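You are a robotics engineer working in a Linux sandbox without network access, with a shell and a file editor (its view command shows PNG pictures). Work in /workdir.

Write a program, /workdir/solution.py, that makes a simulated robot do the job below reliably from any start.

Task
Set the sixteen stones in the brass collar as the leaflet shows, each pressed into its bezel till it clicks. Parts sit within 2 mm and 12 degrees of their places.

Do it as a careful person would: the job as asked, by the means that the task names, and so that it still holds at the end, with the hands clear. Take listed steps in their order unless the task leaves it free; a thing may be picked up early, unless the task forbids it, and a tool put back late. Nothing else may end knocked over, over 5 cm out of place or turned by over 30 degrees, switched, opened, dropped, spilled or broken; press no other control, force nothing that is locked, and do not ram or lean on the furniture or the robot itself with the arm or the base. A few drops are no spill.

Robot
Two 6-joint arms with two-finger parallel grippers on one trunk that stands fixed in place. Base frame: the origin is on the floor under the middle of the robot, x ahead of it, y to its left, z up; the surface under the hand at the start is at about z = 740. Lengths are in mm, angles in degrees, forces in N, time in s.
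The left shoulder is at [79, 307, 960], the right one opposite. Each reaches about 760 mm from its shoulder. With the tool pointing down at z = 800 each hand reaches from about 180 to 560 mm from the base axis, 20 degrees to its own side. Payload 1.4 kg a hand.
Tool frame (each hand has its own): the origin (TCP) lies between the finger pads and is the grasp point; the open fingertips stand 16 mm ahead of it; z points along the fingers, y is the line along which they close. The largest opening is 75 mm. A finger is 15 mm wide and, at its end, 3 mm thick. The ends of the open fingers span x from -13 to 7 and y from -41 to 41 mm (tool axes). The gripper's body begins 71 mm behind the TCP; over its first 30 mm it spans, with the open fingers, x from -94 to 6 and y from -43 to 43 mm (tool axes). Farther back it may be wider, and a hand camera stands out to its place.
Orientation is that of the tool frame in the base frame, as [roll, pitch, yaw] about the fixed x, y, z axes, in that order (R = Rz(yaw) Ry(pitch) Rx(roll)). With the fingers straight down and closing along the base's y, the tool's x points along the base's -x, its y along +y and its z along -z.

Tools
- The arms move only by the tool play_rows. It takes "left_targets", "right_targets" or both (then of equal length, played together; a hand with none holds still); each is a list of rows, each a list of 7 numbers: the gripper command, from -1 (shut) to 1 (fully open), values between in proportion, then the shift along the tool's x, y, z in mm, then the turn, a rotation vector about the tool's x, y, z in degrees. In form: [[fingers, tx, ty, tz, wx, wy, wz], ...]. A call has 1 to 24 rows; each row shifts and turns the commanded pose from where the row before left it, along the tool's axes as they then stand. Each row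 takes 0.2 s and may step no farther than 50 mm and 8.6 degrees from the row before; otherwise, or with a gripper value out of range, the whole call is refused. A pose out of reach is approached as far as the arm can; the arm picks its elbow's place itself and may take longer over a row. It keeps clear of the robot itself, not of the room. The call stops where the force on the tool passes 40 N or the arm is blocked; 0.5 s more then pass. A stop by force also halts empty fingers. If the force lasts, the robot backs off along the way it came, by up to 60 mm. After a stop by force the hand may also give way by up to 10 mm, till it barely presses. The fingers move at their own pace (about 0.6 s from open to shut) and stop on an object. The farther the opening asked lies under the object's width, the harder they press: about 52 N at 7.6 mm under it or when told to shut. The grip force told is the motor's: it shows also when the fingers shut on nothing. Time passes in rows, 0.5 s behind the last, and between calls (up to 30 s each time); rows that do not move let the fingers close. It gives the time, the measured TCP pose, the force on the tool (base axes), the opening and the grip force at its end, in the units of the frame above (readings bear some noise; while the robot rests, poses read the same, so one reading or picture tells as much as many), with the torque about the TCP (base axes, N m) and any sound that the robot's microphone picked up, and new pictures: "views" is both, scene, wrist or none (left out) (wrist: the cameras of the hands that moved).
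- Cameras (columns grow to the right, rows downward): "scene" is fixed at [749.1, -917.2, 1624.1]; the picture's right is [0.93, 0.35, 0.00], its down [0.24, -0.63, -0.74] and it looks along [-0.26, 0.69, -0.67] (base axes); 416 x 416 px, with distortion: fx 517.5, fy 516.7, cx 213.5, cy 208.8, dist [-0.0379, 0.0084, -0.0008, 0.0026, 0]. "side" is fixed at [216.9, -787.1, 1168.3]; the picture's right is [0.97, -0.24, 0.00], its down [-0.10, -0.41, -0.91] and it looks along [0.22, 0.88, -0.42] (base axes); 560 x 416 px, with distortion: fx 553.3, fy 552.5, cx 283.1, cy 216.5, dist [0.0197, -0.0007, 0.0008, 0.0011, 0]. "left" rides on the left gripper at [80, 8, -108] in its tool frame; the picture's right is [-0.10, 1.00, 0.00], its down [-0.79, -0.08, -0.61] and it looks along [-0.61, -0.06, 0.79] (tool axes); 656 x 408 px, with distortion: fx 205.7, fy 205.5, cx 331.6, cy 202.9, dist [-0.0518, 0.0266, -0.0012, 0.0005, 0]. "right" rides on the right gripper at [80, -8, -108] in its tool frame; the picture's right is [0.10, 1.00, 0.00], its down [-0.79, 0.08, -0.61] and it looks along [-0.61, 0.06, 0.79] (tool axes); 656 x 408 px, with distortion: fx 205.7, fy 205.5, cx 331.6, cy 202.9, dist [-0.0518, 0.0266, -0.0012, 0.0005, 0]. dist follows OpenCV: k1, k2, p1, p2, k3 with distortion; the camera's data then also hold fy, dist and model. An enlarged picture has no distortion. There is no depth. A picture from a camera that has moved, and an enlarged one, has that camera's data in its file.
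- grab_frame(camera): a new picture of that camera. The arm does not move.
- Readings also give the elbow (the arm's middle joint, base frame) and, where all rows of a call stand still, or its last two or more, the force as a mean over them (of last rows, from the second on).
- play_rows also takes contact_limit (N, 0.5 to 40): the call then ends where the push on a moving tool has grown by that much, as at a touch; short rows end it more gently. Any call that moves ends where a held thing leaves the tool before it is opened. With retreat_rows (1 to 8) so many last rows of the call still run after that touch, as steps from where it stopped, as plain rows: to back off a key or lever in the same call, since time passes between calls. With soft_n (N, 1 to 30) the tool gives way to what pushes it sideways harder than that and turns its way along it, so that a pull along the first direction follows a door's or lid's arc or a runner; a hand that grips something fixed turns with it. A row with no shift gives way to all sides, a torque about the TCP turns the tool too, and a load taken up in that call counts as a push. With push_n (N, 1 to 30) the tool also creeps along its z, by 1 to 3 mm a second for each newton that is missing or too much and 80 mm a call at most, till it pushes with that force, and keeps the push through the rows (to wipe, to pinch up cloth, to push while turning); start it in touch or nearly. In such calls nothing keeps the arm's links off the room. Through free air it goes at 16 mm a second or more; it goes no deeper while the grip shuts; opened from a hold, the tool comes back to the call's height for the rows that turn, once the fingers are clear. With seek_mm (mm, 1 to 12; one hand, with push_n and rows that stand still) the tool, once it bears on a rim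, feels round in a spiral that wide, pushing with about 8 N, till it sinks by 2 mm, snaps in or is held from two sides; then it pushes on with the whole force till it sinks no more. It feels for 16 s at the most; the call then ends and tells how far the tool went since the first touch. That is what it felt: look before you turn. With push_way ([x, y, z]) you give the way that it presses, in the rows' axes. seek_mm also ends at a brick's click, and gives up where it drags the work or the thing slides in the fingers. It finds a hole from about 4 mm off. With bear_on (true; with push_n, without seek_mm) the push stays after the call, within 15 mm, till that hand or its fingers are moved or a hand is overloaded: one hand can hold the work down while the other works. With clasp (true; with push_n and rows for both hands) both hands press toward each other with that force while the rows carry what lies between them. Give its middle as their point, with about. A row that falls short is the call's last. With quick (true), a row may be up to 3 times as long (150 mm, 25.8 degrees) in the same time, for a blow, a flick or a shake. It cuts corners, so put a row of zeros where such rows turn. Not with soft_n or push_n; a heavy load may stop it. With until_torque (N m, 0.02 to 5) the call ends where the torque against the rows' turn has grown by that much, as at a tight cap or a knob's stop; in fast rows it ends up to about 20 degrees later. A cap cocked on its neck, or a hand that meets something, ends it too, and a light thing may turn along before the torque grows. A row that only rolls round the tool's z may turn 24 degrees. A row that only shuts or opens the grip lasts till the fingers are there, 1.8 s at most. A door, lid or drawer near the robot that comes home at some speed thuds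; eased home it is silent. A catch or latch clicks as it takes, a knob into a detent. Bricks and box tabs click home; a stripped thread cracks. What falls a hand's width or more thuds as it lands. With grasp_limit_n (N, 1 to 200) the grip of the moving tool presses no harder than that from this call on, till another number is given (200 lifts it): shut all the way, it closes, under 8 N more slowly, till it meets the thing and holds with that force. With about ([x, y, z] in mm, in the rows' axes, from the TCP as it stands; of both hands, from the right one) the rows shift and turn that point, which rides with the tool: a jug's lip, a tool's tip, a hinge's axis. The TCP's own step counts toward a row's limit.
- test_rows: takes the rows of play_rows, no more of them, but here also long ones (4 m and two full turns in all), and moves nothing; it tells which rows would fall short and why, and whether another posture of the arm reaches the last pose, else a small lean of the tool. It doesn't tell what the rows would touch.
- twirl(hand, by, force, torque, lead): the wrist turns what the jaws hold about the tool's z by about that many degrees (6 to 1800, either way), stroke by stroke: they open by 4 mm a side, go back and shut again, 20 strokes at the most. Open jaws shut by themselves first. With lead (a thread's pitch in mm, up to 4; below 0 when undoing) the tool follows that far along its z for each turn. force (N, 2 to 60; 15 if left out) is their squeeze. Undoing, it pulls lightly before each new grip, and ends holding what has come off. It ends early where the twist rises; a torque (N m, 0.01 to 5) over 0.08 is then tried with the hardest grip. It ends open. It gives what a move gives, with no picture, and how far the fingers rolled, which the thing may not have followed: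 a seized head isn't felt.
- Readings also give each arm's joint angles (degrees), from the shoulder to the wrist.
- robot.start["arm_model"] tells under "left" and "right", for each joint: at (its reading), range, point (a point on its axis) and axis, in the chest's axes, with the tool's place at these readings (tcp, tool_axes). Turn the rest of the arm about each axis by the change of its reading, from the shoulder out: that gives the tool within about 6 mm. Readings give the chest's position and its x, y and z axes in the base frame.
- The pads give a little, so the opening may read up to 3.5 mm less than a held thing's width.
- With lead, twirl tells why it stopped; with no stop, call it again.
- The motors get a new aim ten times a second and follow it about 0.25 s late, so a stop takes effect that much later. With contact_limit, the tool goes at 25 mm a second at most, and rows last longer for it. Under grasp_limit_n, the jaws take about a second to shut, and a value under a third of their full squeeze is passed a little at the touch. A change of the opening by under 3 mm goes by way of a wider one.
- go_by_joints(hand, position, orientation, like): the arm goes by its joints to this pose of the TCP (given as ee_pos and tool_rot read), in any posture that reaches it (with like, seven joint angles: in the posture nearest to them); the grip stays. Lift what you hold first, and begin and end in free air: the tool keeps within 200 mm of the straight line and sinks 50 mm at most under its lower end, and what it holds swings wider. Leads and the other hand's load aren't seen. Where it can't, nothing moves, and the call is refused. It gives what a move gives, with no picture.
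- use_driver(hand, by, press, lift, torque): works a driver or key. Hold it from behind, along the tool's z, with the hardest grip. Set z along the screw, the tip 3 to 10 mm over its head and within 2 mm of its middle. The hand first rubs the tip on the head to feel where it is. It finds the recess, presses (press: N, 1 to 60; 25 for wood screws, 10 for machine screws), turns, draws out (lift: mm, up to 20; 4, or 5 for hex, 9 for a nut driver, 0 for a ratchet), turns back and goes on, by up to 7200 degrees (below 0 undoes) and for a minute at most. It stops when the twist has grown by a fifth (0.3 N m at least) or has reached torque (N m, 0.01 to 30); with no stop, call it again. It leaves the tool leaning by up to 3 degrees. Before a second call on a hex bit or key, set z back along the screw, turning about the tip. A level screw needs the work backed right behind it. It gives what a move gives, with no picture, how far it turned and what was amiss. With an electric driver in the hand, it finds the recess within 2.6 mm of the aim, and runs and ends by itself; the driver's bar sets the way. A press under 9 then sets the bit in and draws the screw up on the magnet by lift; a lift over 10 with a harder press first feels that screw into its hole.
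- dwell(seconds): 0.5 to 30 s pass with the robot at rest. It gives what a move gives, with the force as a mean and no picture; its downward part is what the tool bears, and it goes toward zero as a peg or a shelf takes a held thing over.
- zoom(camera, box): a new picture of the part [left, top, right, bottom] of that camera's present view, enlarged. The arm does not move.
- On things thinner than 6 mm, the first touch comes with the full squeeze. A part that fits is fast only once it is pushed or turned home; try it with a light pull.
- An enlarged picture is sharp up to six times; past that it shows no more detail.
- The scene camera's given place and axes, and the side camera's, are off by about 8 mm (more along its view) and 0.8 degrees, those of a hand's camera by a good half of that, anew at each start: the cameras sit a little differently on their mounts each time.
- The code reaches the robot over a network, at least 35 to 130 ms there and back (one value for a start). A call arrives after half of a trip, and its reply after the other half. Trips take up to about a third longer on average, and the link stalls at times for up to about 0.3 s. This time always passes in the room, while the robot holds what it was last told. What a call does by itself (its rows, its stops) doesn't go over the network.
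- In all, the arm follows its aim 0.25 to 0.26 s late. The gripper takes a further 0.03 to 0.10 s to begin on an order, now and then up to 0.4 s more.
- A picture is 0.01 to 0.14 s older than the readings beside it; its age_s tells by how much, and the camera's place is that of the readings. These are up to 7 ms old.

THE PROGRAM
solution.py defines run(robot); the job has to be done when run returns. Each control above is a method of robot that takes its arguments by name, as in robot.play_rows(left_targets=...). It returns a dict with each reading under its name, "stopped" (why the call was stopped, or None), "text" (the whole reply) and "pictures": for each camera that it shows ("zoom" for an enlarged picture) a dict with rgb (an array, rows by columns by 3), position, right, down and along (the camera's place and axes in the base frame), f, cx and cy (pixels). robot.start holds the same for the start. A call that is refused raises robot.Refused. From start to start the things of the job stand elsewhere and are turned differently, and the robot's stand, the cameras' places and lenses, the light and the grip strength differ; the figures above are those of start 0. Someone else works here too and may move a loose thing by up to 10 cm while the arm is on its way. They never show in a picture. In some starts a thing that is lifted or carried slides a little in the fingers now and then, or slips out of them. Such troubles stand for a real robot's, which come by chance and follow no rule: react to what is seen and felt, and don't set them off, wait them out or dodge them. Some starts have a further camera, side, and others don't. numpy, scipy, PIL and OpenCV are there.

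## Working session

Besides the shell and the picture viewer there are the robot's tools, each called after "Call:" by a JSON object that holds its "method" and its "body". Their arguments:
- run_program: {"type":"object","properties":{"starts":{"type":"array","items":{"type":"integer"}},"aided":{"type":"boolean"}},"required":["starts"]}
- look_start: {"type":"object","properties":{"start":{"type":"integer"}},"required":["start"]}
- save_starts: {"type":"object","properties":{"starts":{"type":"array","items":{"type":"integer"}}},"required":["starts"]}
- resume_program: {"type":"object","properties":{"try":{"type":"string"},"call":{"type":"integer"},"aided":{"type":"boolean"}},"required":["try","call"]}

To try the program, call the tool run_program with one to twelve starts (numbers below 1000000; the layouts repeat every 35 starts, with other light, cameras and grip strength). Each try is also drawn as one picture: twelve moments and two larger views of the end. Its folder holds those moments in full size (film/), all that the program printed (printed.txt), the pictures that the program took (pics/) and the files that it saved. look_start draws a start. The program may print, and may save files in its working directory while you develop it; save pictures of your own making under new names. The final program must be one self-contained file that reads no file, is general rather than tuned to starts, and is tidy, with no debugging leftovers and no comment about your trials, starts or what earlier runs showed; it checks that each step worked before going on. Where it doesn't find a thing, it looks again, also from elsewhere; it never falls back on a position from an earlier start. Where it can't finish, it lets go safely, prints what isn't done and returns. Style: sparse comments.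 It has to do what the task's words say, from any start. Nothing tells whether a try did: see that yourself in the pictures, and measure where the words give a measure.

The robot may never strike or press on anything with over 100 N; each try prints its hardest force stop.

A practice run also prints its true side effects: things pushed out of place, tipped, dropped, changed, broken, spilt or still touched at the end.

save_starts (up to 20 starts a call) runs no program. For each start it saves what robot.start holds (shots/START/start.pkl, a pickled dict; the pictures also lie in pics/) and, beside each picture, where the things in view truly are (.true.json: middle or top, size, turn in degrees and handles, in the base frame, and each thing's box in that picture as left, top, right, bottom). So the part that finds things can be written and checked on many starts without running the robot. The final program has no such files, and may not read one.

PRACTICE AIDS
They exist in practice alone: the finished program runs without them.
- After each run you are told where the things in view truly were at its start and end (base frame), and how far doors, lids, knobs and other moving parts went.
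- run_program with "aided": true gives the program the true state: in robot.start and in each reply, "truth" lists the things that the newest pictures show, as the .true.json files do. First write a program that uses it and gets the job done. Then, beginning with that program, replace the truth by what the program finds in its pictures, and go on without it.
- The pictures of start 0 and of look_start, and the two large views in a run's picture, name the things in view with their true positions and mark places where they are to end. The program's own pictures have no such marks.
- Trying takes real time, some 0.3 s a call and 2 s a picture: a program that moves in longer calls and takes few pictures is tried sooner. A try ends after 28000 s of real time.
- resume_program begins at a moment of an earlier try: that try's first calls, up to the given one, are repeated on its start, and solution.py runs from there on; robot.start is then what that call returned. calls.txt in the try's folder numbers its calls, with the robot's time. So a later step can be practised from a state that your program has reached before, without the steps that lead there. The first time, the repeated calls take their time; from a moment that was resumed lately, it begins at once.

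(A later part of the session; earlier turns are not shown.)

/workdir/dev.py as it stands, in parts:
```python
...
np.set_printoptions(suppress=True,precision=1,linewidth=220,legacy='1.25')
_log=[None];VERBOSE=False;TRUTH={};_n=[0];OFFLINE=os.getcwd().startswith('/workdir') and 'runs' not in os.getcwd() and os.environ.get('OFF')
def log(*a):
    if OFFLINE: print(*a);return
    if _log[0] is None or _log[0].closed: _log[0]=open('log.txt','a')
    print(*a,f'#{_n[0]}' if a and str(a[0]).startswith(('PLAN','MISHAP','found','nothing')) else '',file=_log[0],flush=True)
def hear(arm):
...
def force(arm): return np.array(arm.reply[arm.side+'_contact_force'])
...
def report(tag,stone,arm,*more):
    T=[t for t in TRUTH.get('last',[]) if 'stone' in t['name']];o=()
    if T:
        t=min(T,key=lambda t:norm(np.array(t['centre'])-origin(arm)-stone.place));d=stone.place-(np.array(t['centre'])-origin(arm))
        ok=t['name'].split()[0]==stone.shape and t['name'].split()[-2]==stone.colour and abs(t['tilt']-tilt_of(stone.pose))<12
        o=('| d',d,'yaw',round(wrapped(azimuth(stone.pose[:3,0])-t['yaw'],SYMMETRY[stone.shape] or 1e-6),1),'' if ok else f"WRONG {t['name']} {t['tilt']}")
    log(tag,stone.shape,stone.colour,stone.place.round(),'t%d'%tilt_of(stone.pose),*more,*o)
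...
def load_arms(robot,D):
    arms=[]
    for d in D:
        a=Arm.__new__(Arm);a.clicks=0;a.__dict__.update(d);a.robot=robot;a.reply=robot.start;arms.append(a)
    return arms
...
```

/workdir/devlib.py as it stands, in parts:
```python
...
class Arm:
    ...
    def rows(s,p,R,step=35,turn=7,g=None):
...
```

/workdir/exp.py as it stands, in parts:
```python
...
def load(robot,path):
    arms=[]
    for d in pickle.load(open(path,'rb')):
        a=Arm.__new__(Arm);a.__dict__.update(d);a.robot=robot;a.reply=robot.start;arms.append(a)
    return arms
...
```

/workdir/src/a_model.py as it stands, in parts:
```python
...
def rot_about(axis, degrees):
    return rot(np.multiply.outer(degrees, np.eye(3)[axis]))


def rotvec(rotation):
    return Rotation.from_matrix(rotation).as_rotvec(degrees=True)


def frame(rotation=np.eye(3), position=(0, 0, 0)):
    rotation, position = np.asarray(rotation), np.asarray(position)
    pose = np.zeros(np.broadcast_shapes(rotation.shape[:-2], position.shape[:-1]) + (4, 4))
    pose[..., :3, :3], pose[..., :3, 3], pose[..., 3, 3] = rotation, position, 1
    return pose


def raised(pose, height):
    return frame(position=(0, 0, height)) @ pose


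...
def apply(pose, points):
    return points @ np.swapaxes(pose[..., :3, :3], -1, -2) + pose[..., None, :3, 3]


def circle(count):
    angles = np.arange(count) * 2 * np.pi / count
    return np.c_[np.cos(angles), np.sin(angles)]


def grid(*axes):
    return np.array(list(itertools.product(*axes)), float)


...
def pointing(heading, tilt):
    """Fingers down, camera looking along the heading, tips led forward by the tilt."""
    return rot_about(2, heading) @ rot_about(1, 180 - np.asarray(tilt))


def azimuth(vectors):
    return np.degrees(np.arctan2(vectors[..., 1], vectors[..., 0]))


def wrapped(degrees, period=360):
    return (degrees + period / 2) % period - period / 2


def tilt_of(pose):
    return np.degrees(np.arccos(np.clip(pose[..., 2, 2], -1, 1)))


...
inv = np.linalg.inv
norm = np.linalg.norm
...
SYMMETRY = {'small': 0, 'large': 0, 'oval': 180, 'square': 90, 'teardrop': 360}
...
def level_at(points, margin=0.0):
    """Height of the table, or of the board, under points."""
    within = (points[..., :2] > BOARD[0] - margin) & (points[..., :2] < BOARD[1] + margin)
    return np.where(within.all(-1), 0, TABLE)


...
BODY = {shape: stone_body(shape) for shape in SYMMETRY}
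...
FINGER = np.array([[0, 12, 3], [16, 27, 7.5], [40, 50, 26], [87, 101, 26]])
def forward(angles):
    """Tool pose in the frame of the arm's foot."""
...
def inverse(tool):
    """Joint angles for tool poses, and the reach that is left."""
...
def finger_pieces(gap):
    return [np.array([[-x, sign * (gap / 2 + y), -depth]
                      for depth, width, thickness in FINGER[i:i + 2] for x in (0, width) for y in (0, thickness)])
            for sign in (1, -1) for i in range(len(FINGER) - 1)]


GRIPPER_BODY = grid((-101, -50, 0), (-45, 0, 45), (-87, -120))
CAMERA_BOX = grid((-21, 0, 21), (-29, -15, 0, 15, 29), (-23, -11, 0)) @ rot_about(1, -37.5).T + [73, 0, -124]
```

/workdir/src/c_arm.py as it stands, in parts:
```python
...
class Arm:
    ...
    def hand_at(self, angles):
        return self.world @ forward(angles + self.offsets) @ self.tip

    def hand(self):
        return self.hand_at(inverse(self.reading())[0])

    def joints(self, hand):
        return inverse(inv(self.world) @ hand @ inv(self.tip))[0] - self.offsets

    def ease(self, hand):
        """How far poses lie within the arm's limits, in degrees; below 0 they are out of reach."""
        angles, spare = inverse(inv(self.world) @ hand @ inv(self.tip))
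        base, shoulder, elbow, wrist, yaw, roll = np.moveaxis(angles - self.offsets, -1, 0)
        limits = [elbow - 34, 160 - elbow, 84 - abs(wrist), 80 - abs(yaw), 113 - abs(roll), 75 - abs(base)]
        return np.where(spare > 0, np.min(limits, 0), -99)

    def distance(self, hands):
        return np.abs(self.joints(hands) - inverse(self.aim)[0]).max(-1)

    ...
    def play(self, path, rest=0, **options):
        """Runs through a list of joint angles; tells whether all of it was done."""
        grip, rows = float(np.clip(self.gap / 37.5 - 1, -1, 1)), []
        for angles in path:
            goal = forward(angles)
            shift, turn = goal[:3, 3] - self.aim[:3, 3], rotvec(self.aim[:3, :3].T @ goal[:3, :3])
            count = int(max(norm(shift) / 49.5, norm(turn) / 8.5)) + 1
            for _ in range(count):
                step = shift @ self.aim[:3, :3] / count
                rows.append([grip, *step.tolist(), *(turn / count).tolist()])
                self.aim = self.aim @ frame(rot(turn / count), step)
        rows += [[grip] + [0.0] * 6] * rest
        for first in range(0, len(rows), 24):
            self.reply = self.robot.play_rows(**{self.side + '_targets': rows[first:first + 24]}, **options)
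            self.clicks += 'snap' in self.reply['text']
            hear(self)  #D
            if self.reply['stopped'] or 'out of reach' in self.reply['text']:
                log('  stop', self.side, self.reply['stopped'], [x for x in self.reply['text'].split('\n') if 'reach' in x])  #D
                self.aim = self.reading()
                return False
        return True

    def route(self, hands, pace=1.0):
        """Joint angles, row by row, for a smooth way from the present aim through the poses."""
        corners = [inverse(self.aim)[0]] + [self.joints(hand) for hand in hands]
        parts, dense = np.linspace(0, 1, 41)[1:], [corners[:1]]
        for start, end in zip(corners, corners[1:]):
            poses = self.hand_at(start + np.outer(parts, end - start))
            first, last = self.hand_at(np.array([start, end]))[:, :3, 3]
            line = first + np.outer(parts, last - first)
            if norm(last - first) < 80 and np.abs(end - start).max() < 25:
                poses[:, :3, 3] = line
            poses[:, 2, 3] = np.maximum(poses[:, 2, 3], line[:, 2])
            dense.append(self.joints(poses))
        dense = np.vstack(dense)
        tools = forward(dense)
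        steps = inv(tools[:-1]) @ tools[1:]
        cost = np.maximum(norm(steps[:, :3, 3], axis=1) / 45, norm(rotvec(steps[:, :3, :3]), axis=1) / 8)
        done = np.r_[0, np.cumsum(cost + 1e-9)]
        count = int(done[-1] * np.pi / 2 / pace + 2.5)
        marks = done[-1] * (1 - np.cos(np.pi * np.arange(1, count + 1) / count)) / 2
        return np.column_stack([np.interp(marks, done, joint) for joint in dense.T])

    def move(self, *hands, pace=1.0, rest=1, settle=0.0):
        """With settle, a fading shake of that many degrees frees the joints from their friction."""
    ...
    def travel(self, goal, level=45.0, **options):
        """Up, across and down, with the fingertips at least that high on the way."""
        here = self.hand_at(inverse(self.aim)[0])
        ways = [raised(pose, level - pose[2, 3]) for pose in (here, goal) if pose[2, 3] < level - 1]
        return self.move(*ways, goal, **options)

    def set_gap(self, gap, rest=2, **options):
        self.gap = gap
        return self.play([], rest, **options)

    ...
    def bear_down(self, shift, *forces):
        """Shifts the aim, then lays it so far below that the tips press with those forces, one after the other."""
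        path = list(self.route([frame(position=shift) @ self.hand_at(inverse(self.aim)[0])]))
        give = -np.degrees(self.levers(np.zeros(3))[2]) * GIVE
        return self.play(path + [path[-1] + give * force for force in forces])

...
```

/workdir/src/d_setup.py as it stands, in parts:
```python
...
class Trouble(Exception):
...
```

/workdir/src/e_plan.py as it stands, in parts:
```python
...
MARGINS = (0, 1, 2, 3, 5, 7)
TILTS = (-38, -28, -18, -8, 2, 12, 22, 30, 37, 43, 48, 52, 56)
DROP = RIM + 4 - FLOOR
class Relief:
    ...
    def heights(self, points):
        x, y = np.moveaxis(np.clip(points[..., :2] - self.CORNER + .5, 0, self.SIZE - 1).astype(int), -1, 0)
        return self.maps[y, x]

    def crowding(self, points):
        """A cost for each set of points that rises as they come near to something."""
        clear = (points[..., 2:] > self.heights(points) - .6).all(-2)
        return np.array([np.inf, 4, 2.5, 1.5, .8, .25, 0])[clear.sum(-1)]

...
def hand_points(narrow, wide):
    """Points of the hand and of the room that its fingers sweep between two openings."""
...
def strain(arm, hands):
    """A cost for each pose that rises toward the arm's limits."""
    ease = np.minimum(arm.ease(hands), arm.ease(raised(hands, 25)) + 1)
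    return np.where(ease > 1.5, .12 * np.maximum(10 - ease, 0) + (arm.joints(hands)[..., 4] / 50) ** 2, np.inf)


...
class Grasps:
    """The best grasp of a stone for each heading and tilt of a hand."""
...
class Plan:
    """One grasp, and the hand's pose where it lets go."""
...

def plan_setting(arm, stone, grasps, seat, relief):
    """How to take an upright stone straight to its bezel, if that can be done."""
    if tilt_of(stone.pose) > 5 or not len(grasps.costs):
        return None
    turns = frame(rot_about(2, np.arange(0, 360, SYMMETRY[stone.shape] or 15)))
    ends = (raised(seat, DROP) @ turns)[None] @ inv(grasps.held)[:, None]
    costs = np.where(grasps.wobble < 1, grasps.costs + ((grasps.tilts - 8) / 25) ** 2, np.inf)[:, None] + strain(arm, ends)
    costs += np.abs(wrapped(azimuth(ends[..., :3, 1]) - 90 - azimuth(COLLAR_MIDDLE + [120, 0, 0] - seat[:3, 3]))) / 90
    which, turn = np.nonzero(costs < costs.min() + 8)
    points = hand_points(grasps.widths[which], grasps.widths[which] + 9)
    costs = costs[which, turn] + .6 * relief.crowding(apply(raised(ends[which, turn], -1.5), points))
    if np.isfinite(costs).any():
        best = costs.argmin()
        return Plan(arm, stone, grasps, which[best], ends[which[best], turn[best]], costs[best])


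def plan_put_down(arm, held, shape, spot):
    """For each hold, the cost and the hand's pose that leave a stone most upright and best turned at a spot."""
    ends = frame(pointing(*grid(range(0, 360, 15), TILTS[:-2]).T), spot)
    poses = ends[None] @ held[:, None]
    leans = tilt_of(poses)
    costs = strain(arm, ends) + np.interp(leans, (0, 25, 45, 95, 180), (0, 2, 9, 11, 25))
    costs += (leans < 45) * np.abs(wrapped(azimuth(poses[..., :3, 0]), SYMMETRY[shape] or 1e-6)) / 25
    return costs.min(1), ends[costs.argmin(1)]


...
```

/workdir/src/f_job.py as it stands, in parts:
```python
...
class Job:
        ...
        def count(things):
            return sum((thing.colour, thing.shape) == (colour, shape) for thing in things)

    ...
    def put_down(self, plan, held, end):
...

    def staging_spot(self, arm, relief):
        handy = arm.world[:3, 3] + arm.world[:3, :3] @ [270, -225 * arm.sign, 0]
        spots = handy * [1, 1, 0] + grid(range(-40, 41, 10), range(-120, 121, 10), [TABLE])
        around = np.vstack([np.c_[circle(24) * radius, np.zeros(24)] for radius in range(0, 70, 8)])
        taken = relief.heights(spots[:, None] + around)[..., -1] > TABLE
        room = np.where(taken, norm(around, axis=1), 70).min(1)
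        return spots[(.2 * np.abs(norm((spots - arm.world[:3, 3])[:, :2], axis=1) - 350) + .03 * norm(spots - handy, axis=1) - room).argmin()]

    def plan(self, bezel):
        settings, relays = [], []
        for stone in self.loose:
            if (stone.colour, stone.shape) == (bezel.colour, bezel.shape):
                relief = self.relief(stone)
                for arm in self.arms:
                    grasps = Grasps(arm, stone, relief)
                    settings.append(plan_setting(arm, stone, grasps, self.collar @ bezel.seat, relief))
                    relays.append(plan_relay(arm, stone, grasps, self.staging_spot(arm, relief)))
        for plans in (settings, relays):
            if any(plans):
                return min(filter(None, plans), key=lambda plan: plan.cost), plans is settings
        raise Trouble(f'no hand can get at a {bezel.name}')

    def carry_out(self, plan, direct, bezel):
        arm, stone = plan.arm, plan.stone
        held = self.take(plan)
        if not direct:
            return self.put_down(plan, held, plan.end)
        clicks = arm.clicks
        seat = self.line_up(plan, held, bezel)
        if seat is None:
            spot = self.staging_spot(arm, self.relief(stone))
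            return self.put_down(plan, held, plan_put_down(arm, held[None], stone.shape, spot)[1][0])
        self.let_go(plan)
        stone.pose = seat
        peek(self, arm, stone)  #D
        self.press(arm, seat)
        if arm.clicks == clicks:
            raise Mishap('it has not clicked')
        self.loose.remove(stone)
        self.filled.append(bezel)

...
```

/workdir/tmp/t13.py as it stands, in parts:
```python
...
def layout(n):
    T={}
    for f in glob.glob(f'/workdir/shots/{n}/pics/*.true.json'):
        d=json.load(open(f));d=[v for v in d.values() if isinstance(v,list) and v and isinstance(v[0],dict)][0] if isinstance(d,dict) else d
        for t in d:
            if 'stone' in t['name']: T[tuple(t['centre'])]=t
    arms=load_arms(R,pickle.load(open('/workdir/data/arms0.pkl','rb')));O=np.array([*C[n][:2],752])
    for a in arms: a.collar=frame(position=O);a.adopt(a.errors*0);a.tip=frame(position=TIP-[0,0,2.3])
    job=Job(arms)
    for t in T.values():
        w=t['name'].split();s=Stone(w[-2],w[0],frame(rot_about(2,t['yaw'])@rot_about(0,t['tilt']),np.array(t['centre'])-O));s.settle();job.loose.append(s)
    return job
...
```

```bash
cd /workdir; cut -c1-170 $(ls -d runs/* | tail -1)/log.txt | head -120
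```

```text
search 0 {'blue', 'red', 'orange', 'white', 'teal'} t 132.7 
found small white [-81. 356.  -2.] t0 2 1.68 | d [-1.5  4.2  3.7] yaw -0.0  #2
found small red [-121.  340.   -4.] t0 2 1.02 | d [0.  3.8 1.9] yaw 0.0  #4
found teardrop teal [-195.  256.   -5.] t170 4 0.49 | d [-1.3  2.8  1.5] yaw -89.8  #8
found oval orange [-13. 200.   8.] t0 2 1.3 | d [-1.1  2.4  2.3] yaw -89.3  #10
found small red [ 42. 196.   8.] t0 2 1.0 | d [-0.1  1.1  2.1] yaw -0.0  #12
found small teal [ 39. 256.   9.] t0 2 1.35 | d [-0.6  4.4  2.6] yaw 0.0  #14
found large teal [-223.  214.   -4.] t0 2 0.55 | d [-1.8  3.4  1.6] yaw -0.0  #16
found small white [-235.  281.   -2.] t0 2 1.81 | d [-1.9  2.1  3.5] yaw -0.0  #18
nothing blue [-185.9  -89.6   -6.3] 1 #19
found square blue [-281. -120.   -3.] t0 2 0.76 | d [-3.5  1.1  3.1] yaw 0.1  #21
found large teal [ -77. -282.    5.] t0 2 0.99 | d [-3.8 -2.2 -0.9] yaw -0.0  #23
found large red [ -58. -217.    7.] t0 2 1.1 | d [-3.5 -0.6  0.5] yaw -0.0  #25
found oval blue [  17. -188.    6.] t0 2 1.09 | d [-1.6 -3.2  0.1] yaw -89.6  #27
found oval orange [-148. -218.    6.] t0 2 1.69 | d [-3.2 -2.3  0.5] yaw -89.2  #29
found oval blue [-180. -333.   -7.] t0 2 0.89 | d [-4.8 -3.1 -1.1] yaw 90.0  #31
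found small teal [ 127. -312.   -8.] t0 2 0.92 | d [-0.3 -3.4 -1.9] yaw 0.0  #33
search 1 {'blue'} t 285.5 
found square blue [-241.  -23.   -3.] t0 2 0.74 | d [-3.2  0.6  2.5] yaw 0.1  #35
SAVE 0 430.1 
PLAN teardrop teal stone at 0 degrees left relay [-195.  256.   -5.] (-267, -28)->(-60, 48) held [-12.   -0.   -7.5] gap 27 cost 12.7 tilt 171->95 t 430.1 #35
  hover [-0.7  0.8  2.8] -0.2 0.121 
  touch [ 2.2 -1.1  0.5] [-0.8 -0.8  4.4] 
  touch [-1.2  0.4  0.7] [-1.2 -0.3  2.9] 
  shut 17.7 19.1 moved [-0.3  0.6  0. ] held [-1.6  0.3 -0.8] 0.088 free [-0.  -0.   0.4] 
  stop left None ["left hand out of reach, approached as far as the arm can: row 1 (row 1: the arm can't take that pose from this posture; short by 0.0 mm and 3.0 degrees
nothing teal [-284.3 -212.5   14.8] 1 #39
search 0 {'teal'} t 486.9 
found teardrop teal [-270. -234.   -5.] t171 4 0.41 | d [-4.  -2.8  0.8] yaw -90.2  #43
PLAN teardrop teal stone at 0 degrees right relay [-270. -234.   -6.] (-21, -38)->(45, 43) held [-11.7   0.   -8. ] gap 35 cost 11.9 tilt 172->91 t 522.6 #43
  hover [-2.   0.7  4.2] -0.2 0.124 
  touch [-0.5 -0.4  9.3] [ 0.  -0.5  4.7] 
  touch [1.2 0.5 8.8] [3.5 1.8 5.8] 
  touch [ 0.5 -0.   8.6] [ 1.7 -0.3  5.4] 
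MISHAP the fingers are in the way of something #44
found teardrop teal [-270. -234.   -5.] t171 5 0.46 | d [-3.9 -2.7  0.5] yaw -90.5  #49
PLAN teardrop teal stone at 0 degrees right relay [-270. -234.   -6.] (-202, -38)->(60, 48) held [-6.8 -0.  -4.1] gap 35 cost 14.1 tilt 172->102 t 596.8 #49
  hover [0.6 0.7 3.9] 0.5 0.093 
  stop right None ["right hand out of reach, approached as far as the arm can: row 2 (row 2: the arm would meet the robot's body; short by 12.0 mm and 0.0 degrees)"] 
  touch [ 0.2 -0.6 20.6] [ 0.3 -1.8  0.4] 
  stop right None ["right hand out of reach, approached as far as the arm can: row 2 (row 2: the arm would meet the robot's body; short by 10.0 mm and 0.0 degrees)"] 
  touch [-0.6 -1.1 19.3] [-0.5 -0.3  1.4] 
  stop right None ["right hand out of reach, approached as far as the arm can: row 2 (row 2: the arm would meet the robot's body; short by 11.0 mm and 0.0 degrees)"] 
  touch [ 0.7  1.  18.8] [ 0.4  1.3 -0.5] 
MISHAP the fingers are in the way of something #50
found teardrop teal [-270. -233.   -6.] t171 4 0.51 | d [-3.9 -2.3  0.3] yaw -90.5  #54
PLAN teardrop teal stone at 0 degrees right relay [-270. -233.   -6.] (69, 48)->(-255, -38) held [-4.8 -0.2 -4.4] gap 44 cost 14.1 tilt 172->94 t 659.3 #54
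  hover [0.2 0.8 0.1] 7.1 0.101 
  touch [-0.4  0.8  0.6] [-0.3 -1.   5.8] 
  shut 25.7 27.6 moved [-0.1  2.4 -1.7] held [-0.4  0.7  3. ] 0.138 free [ 0.1  0.7 -0.1] 
found teardrop teal [-260. -220.   -4.] t89 4 0.49 | d [-3.7 -2.2 -0.3] yaw -179.2  #61
PLAN teardrop teal stone at 0 degrees right relay [-260. -220.   -4.] (-251, 43)->(-240, -38) held [-4.2 -0.2 -6.7] gap 42 cost 7.0 tilt 90->9 t 718.4 #61
  hover [-2.5  3.9 -2.2] -0.5 0.165 
  touch [0.6 1.  2.7] [3.7 0.9 1.6] 
  gap 17.9 25.72523464637146 
MISHAP it is not between the fingers #62
found teardrop teal [-256. -227.   -4.] t89 2 0.46 | d [-3.4 -1.1 -0.1] yaw 179.9  #64
PLAN teardrop teal stone at 0 degrees right relay [-256. -227.   -4.] (-13, 48)->(-240, -38) held [-4.8 -0.2 -6.3] gap 42 cost 6.6 tilt 89->3 t 743.3 #64
  hover [-1.3 -0.4  1.8] 2.0 0.157 
  touch [-0.7  0.1 -0.2] [-1.5  1.6  4.9] 
  shut 24.4 25.7 moved [-0.3  0.1 -0.6] held [-0.3  0.1  1.3] 0.156 free [ 1.   0.  -0.2] 
  stop right None ["right hand out of reach, approached as far as the arm can: row 2 (row 2: the arm would meet the robot's body; short by 11.0 mm and 0.0 degrees)"] 
  stop right None ["right hand out of reach, approached as far as the arm can: row 2 (row 2: the arm would meet the robot's body; short by 6.0 mm and 0.0 degrees)"] 
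  stop right None ["right hand out of reach, approached as far as the arm can: row 4 (row 4: the arm would meet the robot's body; short by 3.0 mm and 1.0 degrees)"] 
  stop right None ["right hand out of reach, approached as far as the arm can: row 1 (row 1: the arm would meet the robot's body; short by 4.0 mm and 0.0 degrees)"] 
  stop right None ["right hand out of reach, approached as far as the arm can: row 1 (row 1: the arm would meet the robot's body; short by 8.0 mm and 0.0 degrees)"] 
  stop right None ["right hand out of reach, approached as far as the arm can: row 2 (row 2: the arm would meet the robot's body; short by 8.0 mm and 0.0 degrees)"] 
  stop right None ["right hand out of reach, approached as far as the arm can: row 1 (row 1: the arm would meet the robot's body; short by 6.0 mm and 0.0 degrees)"] 
  stop right None ["right hand out of reach, approached as far as the arm can: row 2 (row 2: the arm would meet the robot's body; short by 6.0 mm and 0.0 degrees)"] 
  stop right None ["right hand out of reach, approached as far as the arm can: row 1 (row 1: the arm would meet the robot's body; short by 4.0 mm and 0.0 degrees)"] 
nothing teal [-260.9 -234.7    0.2] 5 #72
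search 0 {'teal'} t 494.2 
  stop right None ["right hand out of reach, approached as far as the arm can: row 1 (row 1: the arm would meet the robot's body; short by 4.0 mm and 0.0 degrees)"] 
search 1 {'teal'} t 494.2 
  stop right None ["right hand out of reach, approached as far as the arm can: row 2 (row 2: the arm would meet the robot's body; short by 8.0 mm and 0.0 degrees)"] 
  stop right None ["right hand out of reach, approached as far as the arm can: row 1 (row 1: the arm would meet the robot's body; short by 3.0 mm and 0.0 degrees)"] 
  stop right None ["right hand out of reach, approached as far as the arm can: row 2 (row 2: the arm would meet the robot's body; short by 9.0 mm and 0.0 degrees)"] 
search 2 {'teal'} t 785.5 
  stop right None ["right hand out of reach, approached as far as the arm can: row 1 (row 1: the arm would meet the robot's body; short by 4.0 mm and 0.0 degrees)"] 
  stop right None ["right hand out of reach, approached as far as the arm can: row 1 (row 1: the arm would meet the robot's body; short by 3.0 mm and 0.0 degrees)"] 
  stop right None ["right hand out of reach, approached as far as the arm can: row 1 (row 1: the arm would meet the robot's body; short by 4.0 mm and 0.0 degrees)"] 
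  stop right None ["right hand out of reach, approached as far as the arm can: row 1 (row 1: the arm would meet the robot's body; short by 5.0 mm and 0.0 degrees)"] 
  stop right None ["right hand out of reach, approached as far as the arm can: row 1 (row 1: the arm would meet the robot's body; short by 3.0 mm and 0.0 degrees)"] 
  stop right None ["right hand out of reach, approached as far as the arm can: row 1 (row 1: the arm would meet the robot's body; short by 3.0 mm and 0.0 degrees)"] 
search 3 {'teal'} t 828.8 
  stop right None ["right hand out of reach, approached as far as the arm can: row 2 (row 2: the arm would meet the robot's body; short by 9.0 mm and 0.0 degrees)"] 
  stop right None ["right hand out of reach, approached as far as the arm can: row 1 (row 1: the arm would meet the robot's body; short by 5.0 mm and 0.0 degrees)"] 
  stop right None ["right hand out of reach, approached as far as the arm can: row 2 (row 2: the arm would meet the robot's body; short by 10.0 mm and 0.0 degrees)"] 
  stop right None ["right hand out of reach, approached as far as the arm can: row 1 (row 1: the arm would meet the robot's body; short by 3.0 mm and 0.0 degrees)"] 
  stop right None ["right hand out of reach, approached as far as the arm can: row 1 (row 1: the arm would meet the robot's body; short by 3.0 mm and 0.0 degrees)"] 
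  stop right None ["right hand out of reach, approached as far as the arm can: row 1 (row 1: the arm would meet the robot's body; short by 4.0 mm and 0.0 degrees)"] 
  stop right None ["right hand out of reach, approached as far as the arm can: row 2 (row 2: the arm would meet the robot's body; short by 6.0 mm and 0.0 degrees)"] 
  stop right None ["right hand out of reach, approached as far as the arm can: row 1 (row 1: the arm would meet the robot's body; short by 3.0 mm and 0.0 degrees)"] 
  stop right None ["right hand out of reach, approached as far as the arm can: row 2 (row 2: the arm would meet the robot's body; short by 8.0 mm and 0.0 degrees)"] 
search 4 {'teal'} t 902.6 
  stop right None ["right hand out of reach, approached as far as the arm can: row 1 (row 1: the arm would meet the robot's body; short by 3.0 mm and 0.0 degrees)"] 
  stop right None ["right hand out of reach, approached as far as the arm can: row 1 (row 1: the arm would meet the robot's body; short by 4.0 mm and 0.0 degrees)"] 
  stop right None ["right hand out of reach, approached as far as the arm can: row 1 (row 1: the arm would meet the robot's body; short by 4.0 mm and 0.0 degrees)"] 
  stop right None ["right hand out of reach, approached as far as the arm can: row 1 (row 1: the arm would meet the robot's body; short by 4.0 mm and 0.0 degrees)"] 
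  stop right None ["right hand out of reach, approached as far as the arm can: row 1 (row 1: the arm would meet the robot's body; short by 5.0 mm and 0.0 degrees)"] 
  stop right None ["right hand out of reach, approached as far as the arm can: row 1 (row 1: the arm would meet the robot's body; short by 3.0 mm and 0.0 degrees)"] 
  stop right None ["right hand out of reach, approached as far as the arm can: row 1 (row 1: the arm would meet the robot's body; short by 3.0 mm and 0.0 degrees)"] 
  stop right None ["right hand out of reach, approached as far as the arm can: row 2 (row 2: the arm would meet the robot's body; short by 9.0 mm and 0.0 degrees)"] 
  stop right None ["right hand out of reach, approached as far as the arm can: row 2 (row 2: the arm would meet the robot's body; short by 9.0 mm and 0.0 degrees)"] 
  stop right None ["right hand out of reach, approached as far as the arm can: row 2 (row 2: the arm would meet the robot's body; short by 8.0 mm and 0.0 degrees)"] 
search 0 {'teal'} t 995.1 
  stop right None ["right hand out of reach, approached as far as the arm can: row 1 (row 1: the arm would meet the robot's body; short by 3.0 mm and 0.0 degrees)"] 
  stop right None ["right hand out of reach, approached as far as the arm can: row 1 (row 1: the arm would meet the robot's body; short by 4.0 mm and 0.0 degrees)"] 
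  stop right None ["right hand out of reach, approached as far as the arm can: row 1 (row 1: the arm would meet the robot's body; short by 4.0 mm and 0.0 degrees)"] 
  stop right None ["right hand out of reach, approached as far as the arm can: row 1 (row 1: the arm would meet the robot's body; short by 3.0 mm and 0.0 degrees)"] 
  stop right None ["right hand out of reach, approached as far as the arm can: row 1 (row 1: the arm would meet the robot's body; short by 4.0 mm and 0.0 degrees)"] 
  stop right None ["right hand out of reach, approached as far as the arm can: row 2 (row 2: the arm would meet the robot's body; short by 9.0 mm and 0.0 degrees)"] 
  stop right None ["right hand out of reach, approached as far as the arm can: row 1 (row 1: the arm would meet the robot's body; short by 3.0 mm and 0.0 degrees)"] 
search 1 {'teal'} t 1053.0 
  stop right None ["right hand out of reach, approached as far as the arm can: row 2 (row 2: the arm would meet the robot's body; short by 9.0 mm and 0.0 degrees)"] 
  stop right None ["right hand out of reach, approached as far as the arm can: row 1 (row 1: the arm would meet the robot's body; short by 5.0 mm and 0.0 degrees)"] 
  stop right None ["right hand out of reach, approached as far as the arm can: row 1 (row 1: the arm would meet the robot's body; short by 3.0 mm and 0.0 degrees)"] 
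  stop right None ["right hand out of reach, approached as far as the arm can: row 1 (row 1: the arm would meet the robot's body; short by 4.0 mm and 0.0 degrees)"] 
  stop right None ["right hand out of reach, approached as far as the arm can: row 1 (row 1: the arm would meet the robot's body; short by 4.0 mm and 0.0 degrees)"] 
  stop right None ["right hand out of reach, approached as far as the arm can: row 1 (row 1: the arm would meet the robot's body; short by 3.0 mm and 0.0 degrees)"] 
```

```bash
cd /workdir; ls runs/023_start1/film runs/023_start1/pics | head -24 | tr '\n' ' '; grep -E " (5[2-9][0-9]|6[01][0-9])\.[0-9] s" runs/023_start1/calls.txt | cut -c1-40 | tr '\n' ';' | cut -c1-1200
```

```text
runs/023_start1/film: 00_0s.png 01_36s.png 02_88s.png 03_133s.png 04_189s.png 05_268s.png 06_430s.png 07_597s.png 08_743s.png 09_873s.png 10_1074s.png 11_1233s.png  runs/023_start1/pics: 091_zoom.json 091_zoom.png 094_zoom.json 094_zoom.png 096_zoom.json 096_zoom.png 098_zoom.json 098_zoom.png 101_zoom.json 246 522.6 s play_rows;247 522.7 s zoom;248 530.4 s play_rows;249 533.2 s play_rows;250 533.3 s zoom;251 536.8 s play_rows;252 537.6 s play_rows;253 538.4 s play_rows;254 539.2 s play_rows;255 540.0 s play_rows;256 540.9 s play_rows;257 542.7 s play_rows;258 546.2 s play_rows;259 547.0 s play_rows;260 548.9 s play_rows;261 552.3 s play_rows;262 554.1 s play_rows;263 557.5 s play_rows;264 558.9 s play_rows;265 560.3 s play_rows;266 565.2 s play_rows;267 565.3 s zoom;268 570.4 s play_rows;269 570.5 s zoom;270 574.2 s play_rows;271 574.3 s zoom;272 580.7 s play_rows;273 584.7 s play_rows;274 584.8 s zoom;275 591.6 s play_rows;276 596.8 s play_rows;277 596.9 s zoom;278 604.4 s play_rows;279 606.2 s play_rows;280 606.3 s zoom;281 609.8 s play_rows;282 610.8 s play_rows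;283 614.1 s play_rows;284 614.9 s play_rows;285 615.7 s play_rows;286 616.7 s play_rows;287 619.9 s play_rows;
```

View /workdir/runs/023_start1/film.png

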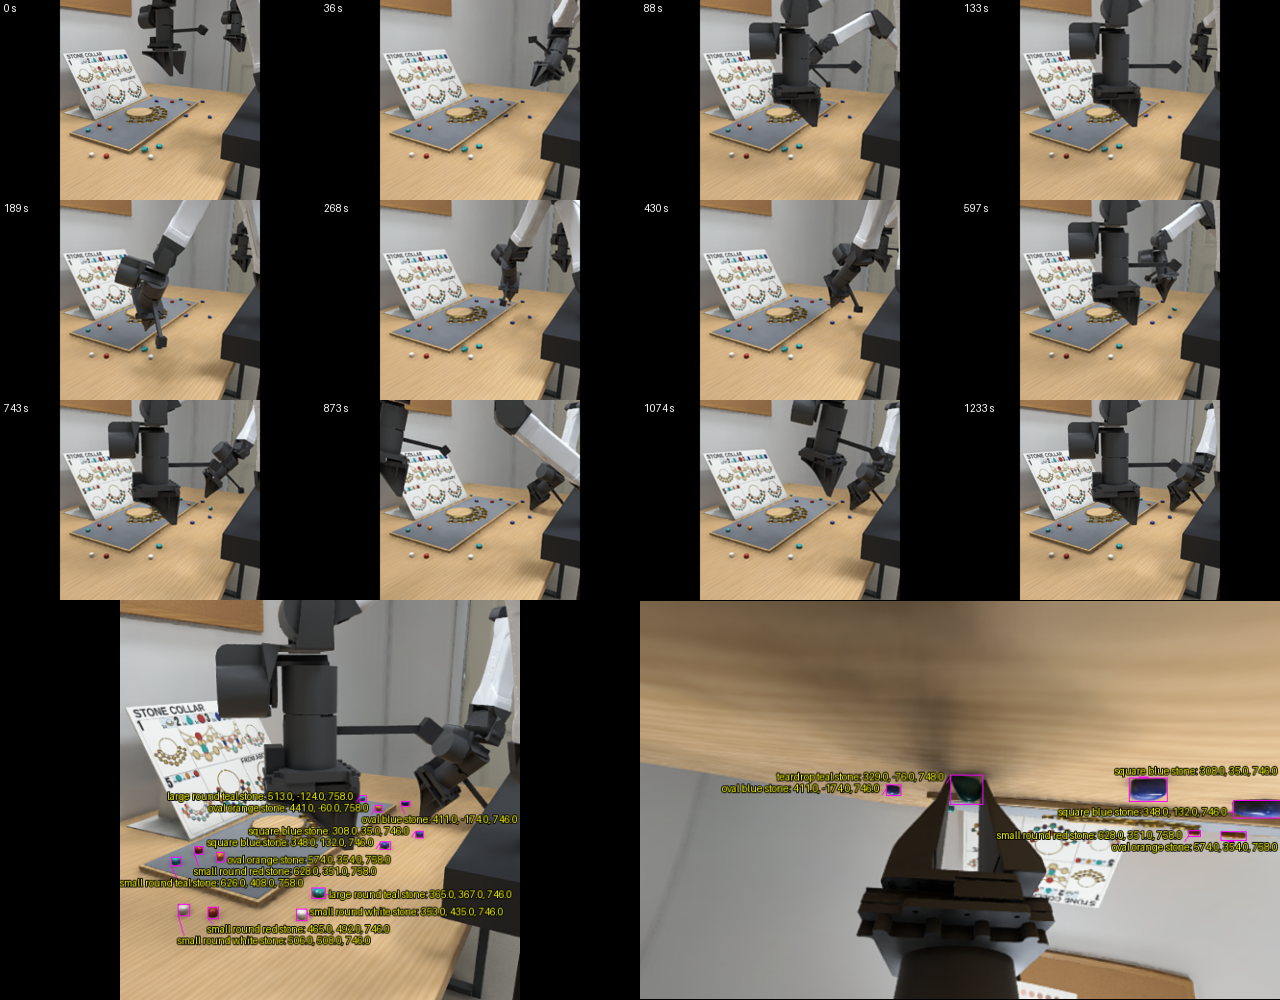

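```bash
cd /workdir; cat > solution.py <<'E'
import sys,re; sys.path.insert(0,'/workdir')
from dev import *
def rows_for(a,hands):
    aim=a.aim;rows=[]
    for H in hands:
        g=forward(a.joints(H));d=inv(aim)@g;rows.append([-1,*d[:3,3].tolist(),*rotvec(d[:3,:3]).tolist()]);aim=g
    return rows
def run(robot):
    L,a=load_arms(robot,pickle.load(open('/workdir/data/arms1.pkl','rb')));B=a.world@inv(a.foot);out=[]
    a.gap=0;a.travel(B@frame(pointing(30,30),[420,-100,860]))
    for head,tilt,y,zs in((0,48,-76,(742,760,790,820,860)),(0,30,-76,(742,790,830)),(30,10,0,(742,800,860)),(120,-38,-76,(742,780)),(160,-38,-76,(742,780)),(0,10,-300,(742,800)),(0,10,-480,(742,)),(60,48,-76,(742,780))):
        for z in zs:
            xs=np.arange(400,195,-10);H=[B@frame(pointing(head,tilt),[x,y,z]) for x in xs]
            mid=B@frame(pointing(head/2+15,tilt/2+15),[420,-100,860])
            r=robot.test_rows(right_targets=rows_for(a,[mid]+H));t=r['text']
            if not out: log(t[:600])
            m=[int(k) for k,w in re.findall(r'row (\d+): ([^;)]*)',t) if 'body' in w]
            if m and m[0]>1:
                h=inv(B)@H[m[0]-2];f=lambda X:(lambda P:P[P[:,0].argmin()].round())(apply(h,X))
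                log(head,tilt,y,z,'x',xs[m[0]-2],'cam',f(CAMERA_BOX),'body',f(GRIPPER_BODY),'wrist',f(np.array([[-51,0,-182.]])))
            else: log(head,tilt,y,z,'none',m[:1],re.findall(r'row (\d+): ([^;)]*)',t)[:1])
            out.append(t)
    for head,tilts in((-90,(0,-28,-33,-38,-43)),(90,(20,44,48,52,56))):
        for tilt in tilts:
            g=frame(pointing(head,tilt),[-240,-250,TABLE+12*np.sin(np.radians(max(-tilt,0)))]);a.gap=30
            a.travel(raised(g,15),settle=.5);a.bear_down([0,0,g[2,3]-a.hand()[2,3]],1,2,3,4);h=a.hand()
            low=lambda X:round(apply(h,X)[:,2].min()-TABLE,1)
            log(tilt,round(-np.degrees(np.arcsin(h[2,0])),1),'tip',low(np.vstack(finger_pieces(30))[:4]),'finger',low(np.vstack(finger_pieces(30))),'body',low(GRIPPER_BODY),'cam',low(CAMERA_BOX),force(a),a.reply['right_moment'])
E
```

```text
(no output)
```

Call:
{"method": "resume_program", "body": {"try": "022_start1", "call": 68}}

```text
start 1: the program ran to its end; ended at 219 s after 44 calls; force stops 0; side effects: none; picture: runs/024_start1/film.png
truly, at the start (base frame, mm): small round red stone middle [465.0, 492.0, 746.0], turned 71.0 degrees; square blue stone middle [402.0, 67.0, 746.0], turned 8.0 degrees; small round white stone middle [353.0, 435.0, 746.0], turned 25.0 degrees; large round red stone middle [532.0, -60.0, 758.0], turned 6.0 degrees; small round white stone middle [506.0, 508.0, 746.0], turned 58.0 degrees; square blue stone middle [308.0, 35.0, 746.0], turned 28.0 degrees; small round red stone middle [628.0, 351.0, 758.0], turned 34.0 degrees; small round teal stone middle [626.0, 408.0, 758.0], turned 110.0 degrees; oval orange stone middle [574.0, 354.0, 758.0], turned 41.0 degrees; large round teal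 stone middle [513.0, -124.0, 758.0], turned 14.0 degrees; oval blue stone middle [605.0, -29.0, 758.0], turned -88.0 degrees; teardrop teal stone middle [392.0, 409.0, 746.0], turned -177.0 degrees; oval blue stone middle [411.0, -174.0, 746.0], turned -84.0 degrees; large round teal stone middle [365.0, 367.0, 746.0], turned 168.0 degrees; oval orange stone middle [441.0, -60.0, 758.0], turned 57.0 degrees; small round teal stone middle [713.0, -153.0, 746.0], turned -22.0 degrees
truly, at the end (base frame, mm): small round red stone middle [465.0, 492.0, 746.0], turned 71.0 degrees; square blue stone middle [402.0, 67.0, 746.0], turned 8.0 degrees; small round white stone middle [353.0, 435.0, 746.0], turned 25.0 degrees; large round red stone middle [532.0, -60.0, 758.0], turned 6.0 degrees; small round white stone middle [506.0, 508.0, 746.0], turned 58.0 degrees; square blue stone middle [308.0, 35.0, 746.0], turned 28.0 degrees; small round red stone middle [628.0, 351.0, 758.0], turned 34.0 degrees; small round teal stone middle [626.0, 408.0, 758.0], turned 110.0 degrees; oval orange stone middle [574.0, 354.0, 758.0], turned 41.0 degrees; large round teal stone middle [513.0, -124.0, 758.0], turned 14.0 degrees; oval blue stone middle [605.0, -29.0, 758.0], turned -88.0 degrees; teardrop teal stone middle [392.0, 409.0, 746.0], turned -177.0 degrees; oval blue stone middle [411.0, -174.0, 746.0], turned -84.0 degrees; large round teal stone middle [365.0, 367.0, 746.0], turned 168.0 degrees; oval orange stone middle [441.0, -60.0, 758.0], turned 57.0 degrees; small round teal stone middle [713.0, -153.0, 746.0], turned -22.0 degrees
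```

```bash
cd /workdir; cut -c1-400 $(ls -d runs/* | tail -1)/log.txt | head -50
```

```text
right hand would fall short: row 12, 13, 14, 15, 16, 17, 18, 19, 20, 21, 22 (row 12: the arm would meet the robot's body; short by 8.0 mm and 0.0 degrees; no clear posture reaches the last pose from here) 
0 48 -76 742 x 300 cam [ 134. -105.  752.] body [ 211. -121.  822.] wrist [199. -76. 902.] 
0 48 -76 760 x 320 cam [ 154. -105.  770.] body [ 231. -121.  840.] wrist [219. -76. 920.] 
0 48 -76 790 x 320 cam [ 154. -105.  800.] body [ 231. -121.  870.] wrist [219. -76. 950.] 
0 48 -76 820 x 320 cam [ 154. -105.  830.] body [ 231. -121.  900.] wrist [219. -76. 980.] 
0 48 -76 860 none [] [] 
0 30 -76 742 x 300 cam [ 145. -105.  802.] body [ 240. -121.  846.] wrist [253. -76. 925.] 
0 30 -76 790 x 290 cam [ 135. -105.  850.] body [ 230. -121.  894.] wrist [243. -76. 973.] 
0 30 -76 830 none [] [] 
30 10 0 742 x 250 cam [128. -37. 851.] body [209.  29. 860.] wrist [266.   9. 930.] 
30 10 0 800 none [] [] 
30 10 0 860 none [] [] 
120 -38 -76 742 x 260 cam [215. -56. 907.] body [144.  34. 774.] wrist [184.  56. 854.] 
120 -38 -76 780 x 260 cam [215. -56. 945.] body [144.  34. 812.] wrist [184.  56. 892.] 
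160 -38 -76 742 x 330 cam [282. -90. 907.] body [170. -66. 774.] wrist [187. -24. 854.] 
160 -38 -76 780 x 300 cam [252. -90. 945.] body [140. -66. 812.] wrist [157. -24. 892.] 
0 10 -300 742 x 260 cam [ 135. -329.  851.] body [ 239. -345.  860.] wrist [ 279. -300.  930.] 
0 10 -300 800 x 220 cam [  95. -329.  909.] body [ 199. -345.  918.] wrist [ 239. -300.  988.] 
0 10 -480 742 none [] [] 
60 48 -76 742 x 220 cam [ 112. -205.  752.] body [ 136. -131.  822.] wrist [ 169. -164.  902.] 
60 48 -76 780 x 230 cam [ 122. -205.  790.] body [ 146. -131.  860.] wrist [ 179. -164.  940.] 
0 0.3 tip 0.4 finger 0.4 body 87.3 cam 111.0 [-3.  -2.4  4.8] [0.0, 0.03, 0.03] 
-28 -28.0 tip 1.2 finger 1.2 body 36.2 cam 147.0 [ 2.4 -0.2  3.6] [-0.07, 0.1, 0.03] 
-33 -33.3 tip 1.3 finger 1.3 body 25.0 cam 150.0 [-1.6 -0.7  4.2] [0.03, -0.03, 0.06] 
-38 -38.1 tip 1.1 finger 1.1 body 14.4 cam 150.8 [-1.3 -0.7  7.3] [-0.04, 0.05, 0.01] 
-43 -43.3 tip 10.0 finger 10.0 body 12.1 cam 156.3 [-3.  -2.  16.8] [-1.94, -0.12, -0.35] 
20 20.0 tip 0.6 finger 0.6 body 82.2 cam 74.3 [-2.4 -2.5  5.2] [0.01, 0.07, 0.06] 
44 44.1 tip -0.2 finger -0.3 body 62.0 cam 17.0 [-2.4 -0.3  3. ] [0.1, 0.02, 0.01] 
48 47.8 tip -0.3 finger -0.4 body 57.9 cam 7.9 [ 1.3 -0.9  4.5] [-0.04, 0.08, 0.02] 
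52 52.1 tip -0.4 finger -0.6 body 52.7 cam -3.1 [-0.1  1.1  3.7] [-0.01, -0.07, -0.07] 
56 55.5 tip -0.3 finger -0.6 body 48.4 cam -12.7 [0.1 0.1 5.9] [-0.57, 0.03, 0.08] 
```

```bash
cd /workdir; cat > ed.py <<'E'
def ed(path,*pairs):
    s=open('/workdir/'+path).read()
    for a,b in zip(pairs[::2],pairs[1::2]):
        if isinstance(a,tuple):
            i=s.index(a[0]);j=s.index(a[1],i) if a[1] else len(s);s=s[:i]+b+s[j:]
        else:
            assert s.count(a)==1,(s.count(a),a);s=s.replace(a,b)
    open('/workdir/'+path,'w').write(s)
E
python - <<'E'
from ed import ed
ed('src/a_model.py',("GRIPPER_BODY =",None),'''GRIPPER_BODY = grid((-110, -55, -15), (-45, -22, 0, 22, 45), (-80, -120))
CAMERA_BOX = grid((-12, 0, 12), (-23, -8, 8, 23), (-23, -11, 0)) @ rot_about(1, -37.5).T + [73, 0, -124]
WRIST_BOX = grid((-95, -10), (-40, 40), (-205,))
OUTERMOST = np.vstack([GRIPPER_BODY[[0, 1, 8, 9, 21, 29]], CAMERA_BOX[[0, 9, 24, 26, 33, 35]], WRIST_BOX])
''')
ed('src/c_arm.py',
"        limits = [elbow - 34, 160 - elbow, 84 - abs(wrist), 80 - abs(yaw), 113 - abs(roll), 75 - abs(base)]\n",
"        limits = [elbow - 34, 160 - elbow, 84 - abs(wrist), 80 - abs(yaw), 113 - abs(roll), 75 - abs(base),\n                  self.room(hand) / 3]\n",
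"    def ease(self, hand):",'''    def room(self, hand):
        """How far poses keep ahead of the robot's own plate and trunk."""
        x, _, z = np.moveaxis(apply(self.foot @ inv(self.world) @ hand, OUTERMOST), -1, 0)
        return (x - np.interp(z, (860, 900), (172, 125))).min(-1)

    def ease(self, hand):''',
"            dense.append(self.joints(poses))","            poses[:-1, 0, 3] -= np.minimum(self.room(poses[:-1]), 0)\n            dense.append(self.joints(poses))",
"[x for x in self.reply['text'].split('\\n') if 'reach' in x])","[x[55:150] for x in self.reply['text'].split('\\n') if 'reach' in x])",
("        here = self.hand_at(inverse(self.aim)[0])\n        ways","    def set_gap"),'''        for ahead in (0, 30):
            here = frame(position=(ahead, 0, ahead / 4)) @ self.aimed_hand()
            ways = [raised(pose, level - pose[2, 3]) for pose in (here, goal) if pose[2, 3] < level - 1]
            if self.move(*[here][:ahead], *ways, goal, **options) or self.distance(goal) < 6:
                return

''',
"    def joints(self, hand):","    def aimed_hand(self):\n        return self.hand_at(inverse(self.aim)[0])\n\n    def joints(self, hand):",
"@ self.hand_at(inverse(self.aim)[0])]))","@ self.aimed_hand()]))")
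ed('src/e_plan.py',"(-38, -28, -18, -8, 2, 12, 22, 30, 37, 43, 48, 52, 56)","(-36, -28, -18, -8, 2, 12, 22, 30, 37, 43, 49, 53, 57)",
("def plan_put_down",None),'''def staging_spots(arm, relief):
    """A few level, free spots that both hands can reach."""
    spots = apply(arm.world @ inv(arm.foot), grid(range(340, 461, 10), range(-140, 141, 10), [0]))
    spots[:, 2] = level_at(spots)
    around = np.vstack([np.c_[circle(24) * radius, np.zeros(24)] for radius in range(0, 50, 7)])
    taken = relief.heights(spots[:, None] + around)[..., 2] != spots[:, 2:]
    merits = np.where(taken, norm(around, axis=1), 50).min(1) - .05 * np.abs(norm(spots - arm.world[:3, 3], axis=1) - 420)
    chosen = []
    while len(chosen) < 4 and (not chosen or merits.max() > 30):
        chosen.append(spots[merits.argmax()])
        merits[norm(spots - chosen[-1], axis=1) < 50] = -99
    return chosen


def plan_put_down(arm, held, shape, relief):
    """For each hold, the cost and the hand's pose that leave a stone most upright, best turned and easy to take again."""
    heading, tilt = grid(range(0, 360, 15), TILTS[:-1]).T
    corner = FINGER[0, 1] * np.sin(np.radians(np.maximum(-tilt, 0)))
    ends = np.array([frame(pointing(heading, tilt), spot + np.outer(corner, [0, 0, 1])) for spot in staging_spots(arm, relief)])
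    costs = strain(arm, ends) + relief.crowding(apply(ends, hand_points(np.array([12.0]), np.array([36.0]))[0]))
    extremes = costs.reshape(len(ends), 24, -1)[..., [0, -2]].sum(-1)
    next_flip = np.repeat(np.minimum(extremes, 8), len(TILTS) - 1)
    usable = np.isfinite(costs.ravel())
    ends, costs, next_flip = ends.reshape(-1, 4, 4)[usable], costs.ravel()[usable], next_flip[usable]
    poses = ends[None] @ held[:, None]
    leans = tilt_of(poses)
    falls = (poses[..., 2, :3] @ BODY[shape][::5].T).min(-1) + poses[..., 2, 3] - level_at(ends[:, :3, 3])
    turns = np.abs(wrapped(azimuth(poses[..., :3, 0]), SYMMETRY[shape] or 1e-6))
    costs = costs + np.interp(leans, (0, 25, 45, 82, 95, 180), (0, 2, 10, 10, 12, 26)) + .25 * np.maximum(falls, 0)
    costs += np.where(leans < 45, turns / 25, next_flip / 2)
    return costs.min(1), ends[costs.argmin(1)]


def plan_relay(arm, stone, grasps, relief):
    """How to move a stone to a handy spot, where it can be grasped anew."""
    if not len(grasps.costs):
        return None
    costs, ends = plan_put_down(arm, grasps.held, stone.shape, relief)
    best = (costs + grasps.costs).argmin()
    return Plan(arm, stone, grasps, best, ends[best], costs[best] + grasps.costs[best])
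''')
ed('src/f_job.py',("    def staging_spot","    def carry_out"),'''    def plan(self, bezel):
        """The cheapest way to set a stone, or else to move one; tells which it is."""
        choices = []
        for stone in self.loose:
            if (stone.colour, stone.shape) == (bezel.colour, bezel.shape):
                relief = self.relief(stone)
                choices += [(arm, stone, Grasps(arm, stone, relief), relief) for arm in self.arms]
        direct = [plan_setting(*choice, self.collar @ bezel.seat) for choice in choices]
        plans = [plan for plan in direct if plan] or [plan for choice in choices if (plan := plan_relay(*choice))]
        if not plans:
            raise Trouble(f'no hand can get at a {bezel.name}')
        return min(plans, key=lambda plan: plan.cost), any(direct)

''',
'''            spot = self.staging_spot(arm, self.relief(stone))
            return self.put_down(plan, held, plan_put_down(arm, held[None], stone.shape, spot)[1][0])''',
'''            return self.put_down(plan, held, plan_put_down(arm, held[None], stone.shape, self.relief(stone))[1][0])''')
ed('src/e_plan.py',"def plan_setting(arm, stone, grasps, seat, relief):","def plan_setting(arm, stone, grasps, relief, seat):")
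ed('dev.py',"azimuth(stone.pose[:3,0])-t['yaw'],","azimuth(stone.pose[:3,0])-t['yaw']+90,",
"    print(*a,f'#","    if str(a[0]).startswith('  stop'):\n        _stops.append(1)\n        if len(_stops)>12: raise RuntimeError('stops')\n    print(*a,f'#","_log=[None];","_log=[None];_stops=[];")
E
sed -i "s/t\['yaw'\])@rot_about(0,t\['tilt'\])/t['yaw']-90)@rot_about(0,t['tilt'])/" tmp/t13.py
python tmp/t13.py 1 | grep -E "False|^1 "; python tmp/t13.py 24 26 13 9
```

```text
teardrop teal stone at 0 degrees left False [-194.  253.   -6.] (3, 53)->(-105, -36) held [-4.  -0.  -5.2] gap 43 cost 15.9 tilt 171->100
teardrop teal stone at 0 degrees left False [-238.  -62.   -2.] (-105, 49)->(-90, -28) held [-6.2 -0.  -7.4] gap 43 cost 3.7 tilt 90->13
1 16 rr1 3 4 3 1 1 1 3 2 4 3 4 2 2 2 4
24 16 5 2 2 r2 2 5 3 rr2 3 3 2 3 r4 r2 3 rr2
26 16 rr1 2 1 2 1 2 1 2 r2 2 1 2 7 2 2 2
13 16 3 2 2 2 2 rr2 2 3 r2 rr2 2 r2 2 3 2 2
9 16 X(teardrop [[14.0, 300.0, -2.0]]) 3 3 X(oval [[69.0, -148.0, 6.0]]) 3 5 3 X(large [[75.0, 149.0, 6.0]]) r4 6 4 3 6 rr4 4 rr4
32.69255828857422
```

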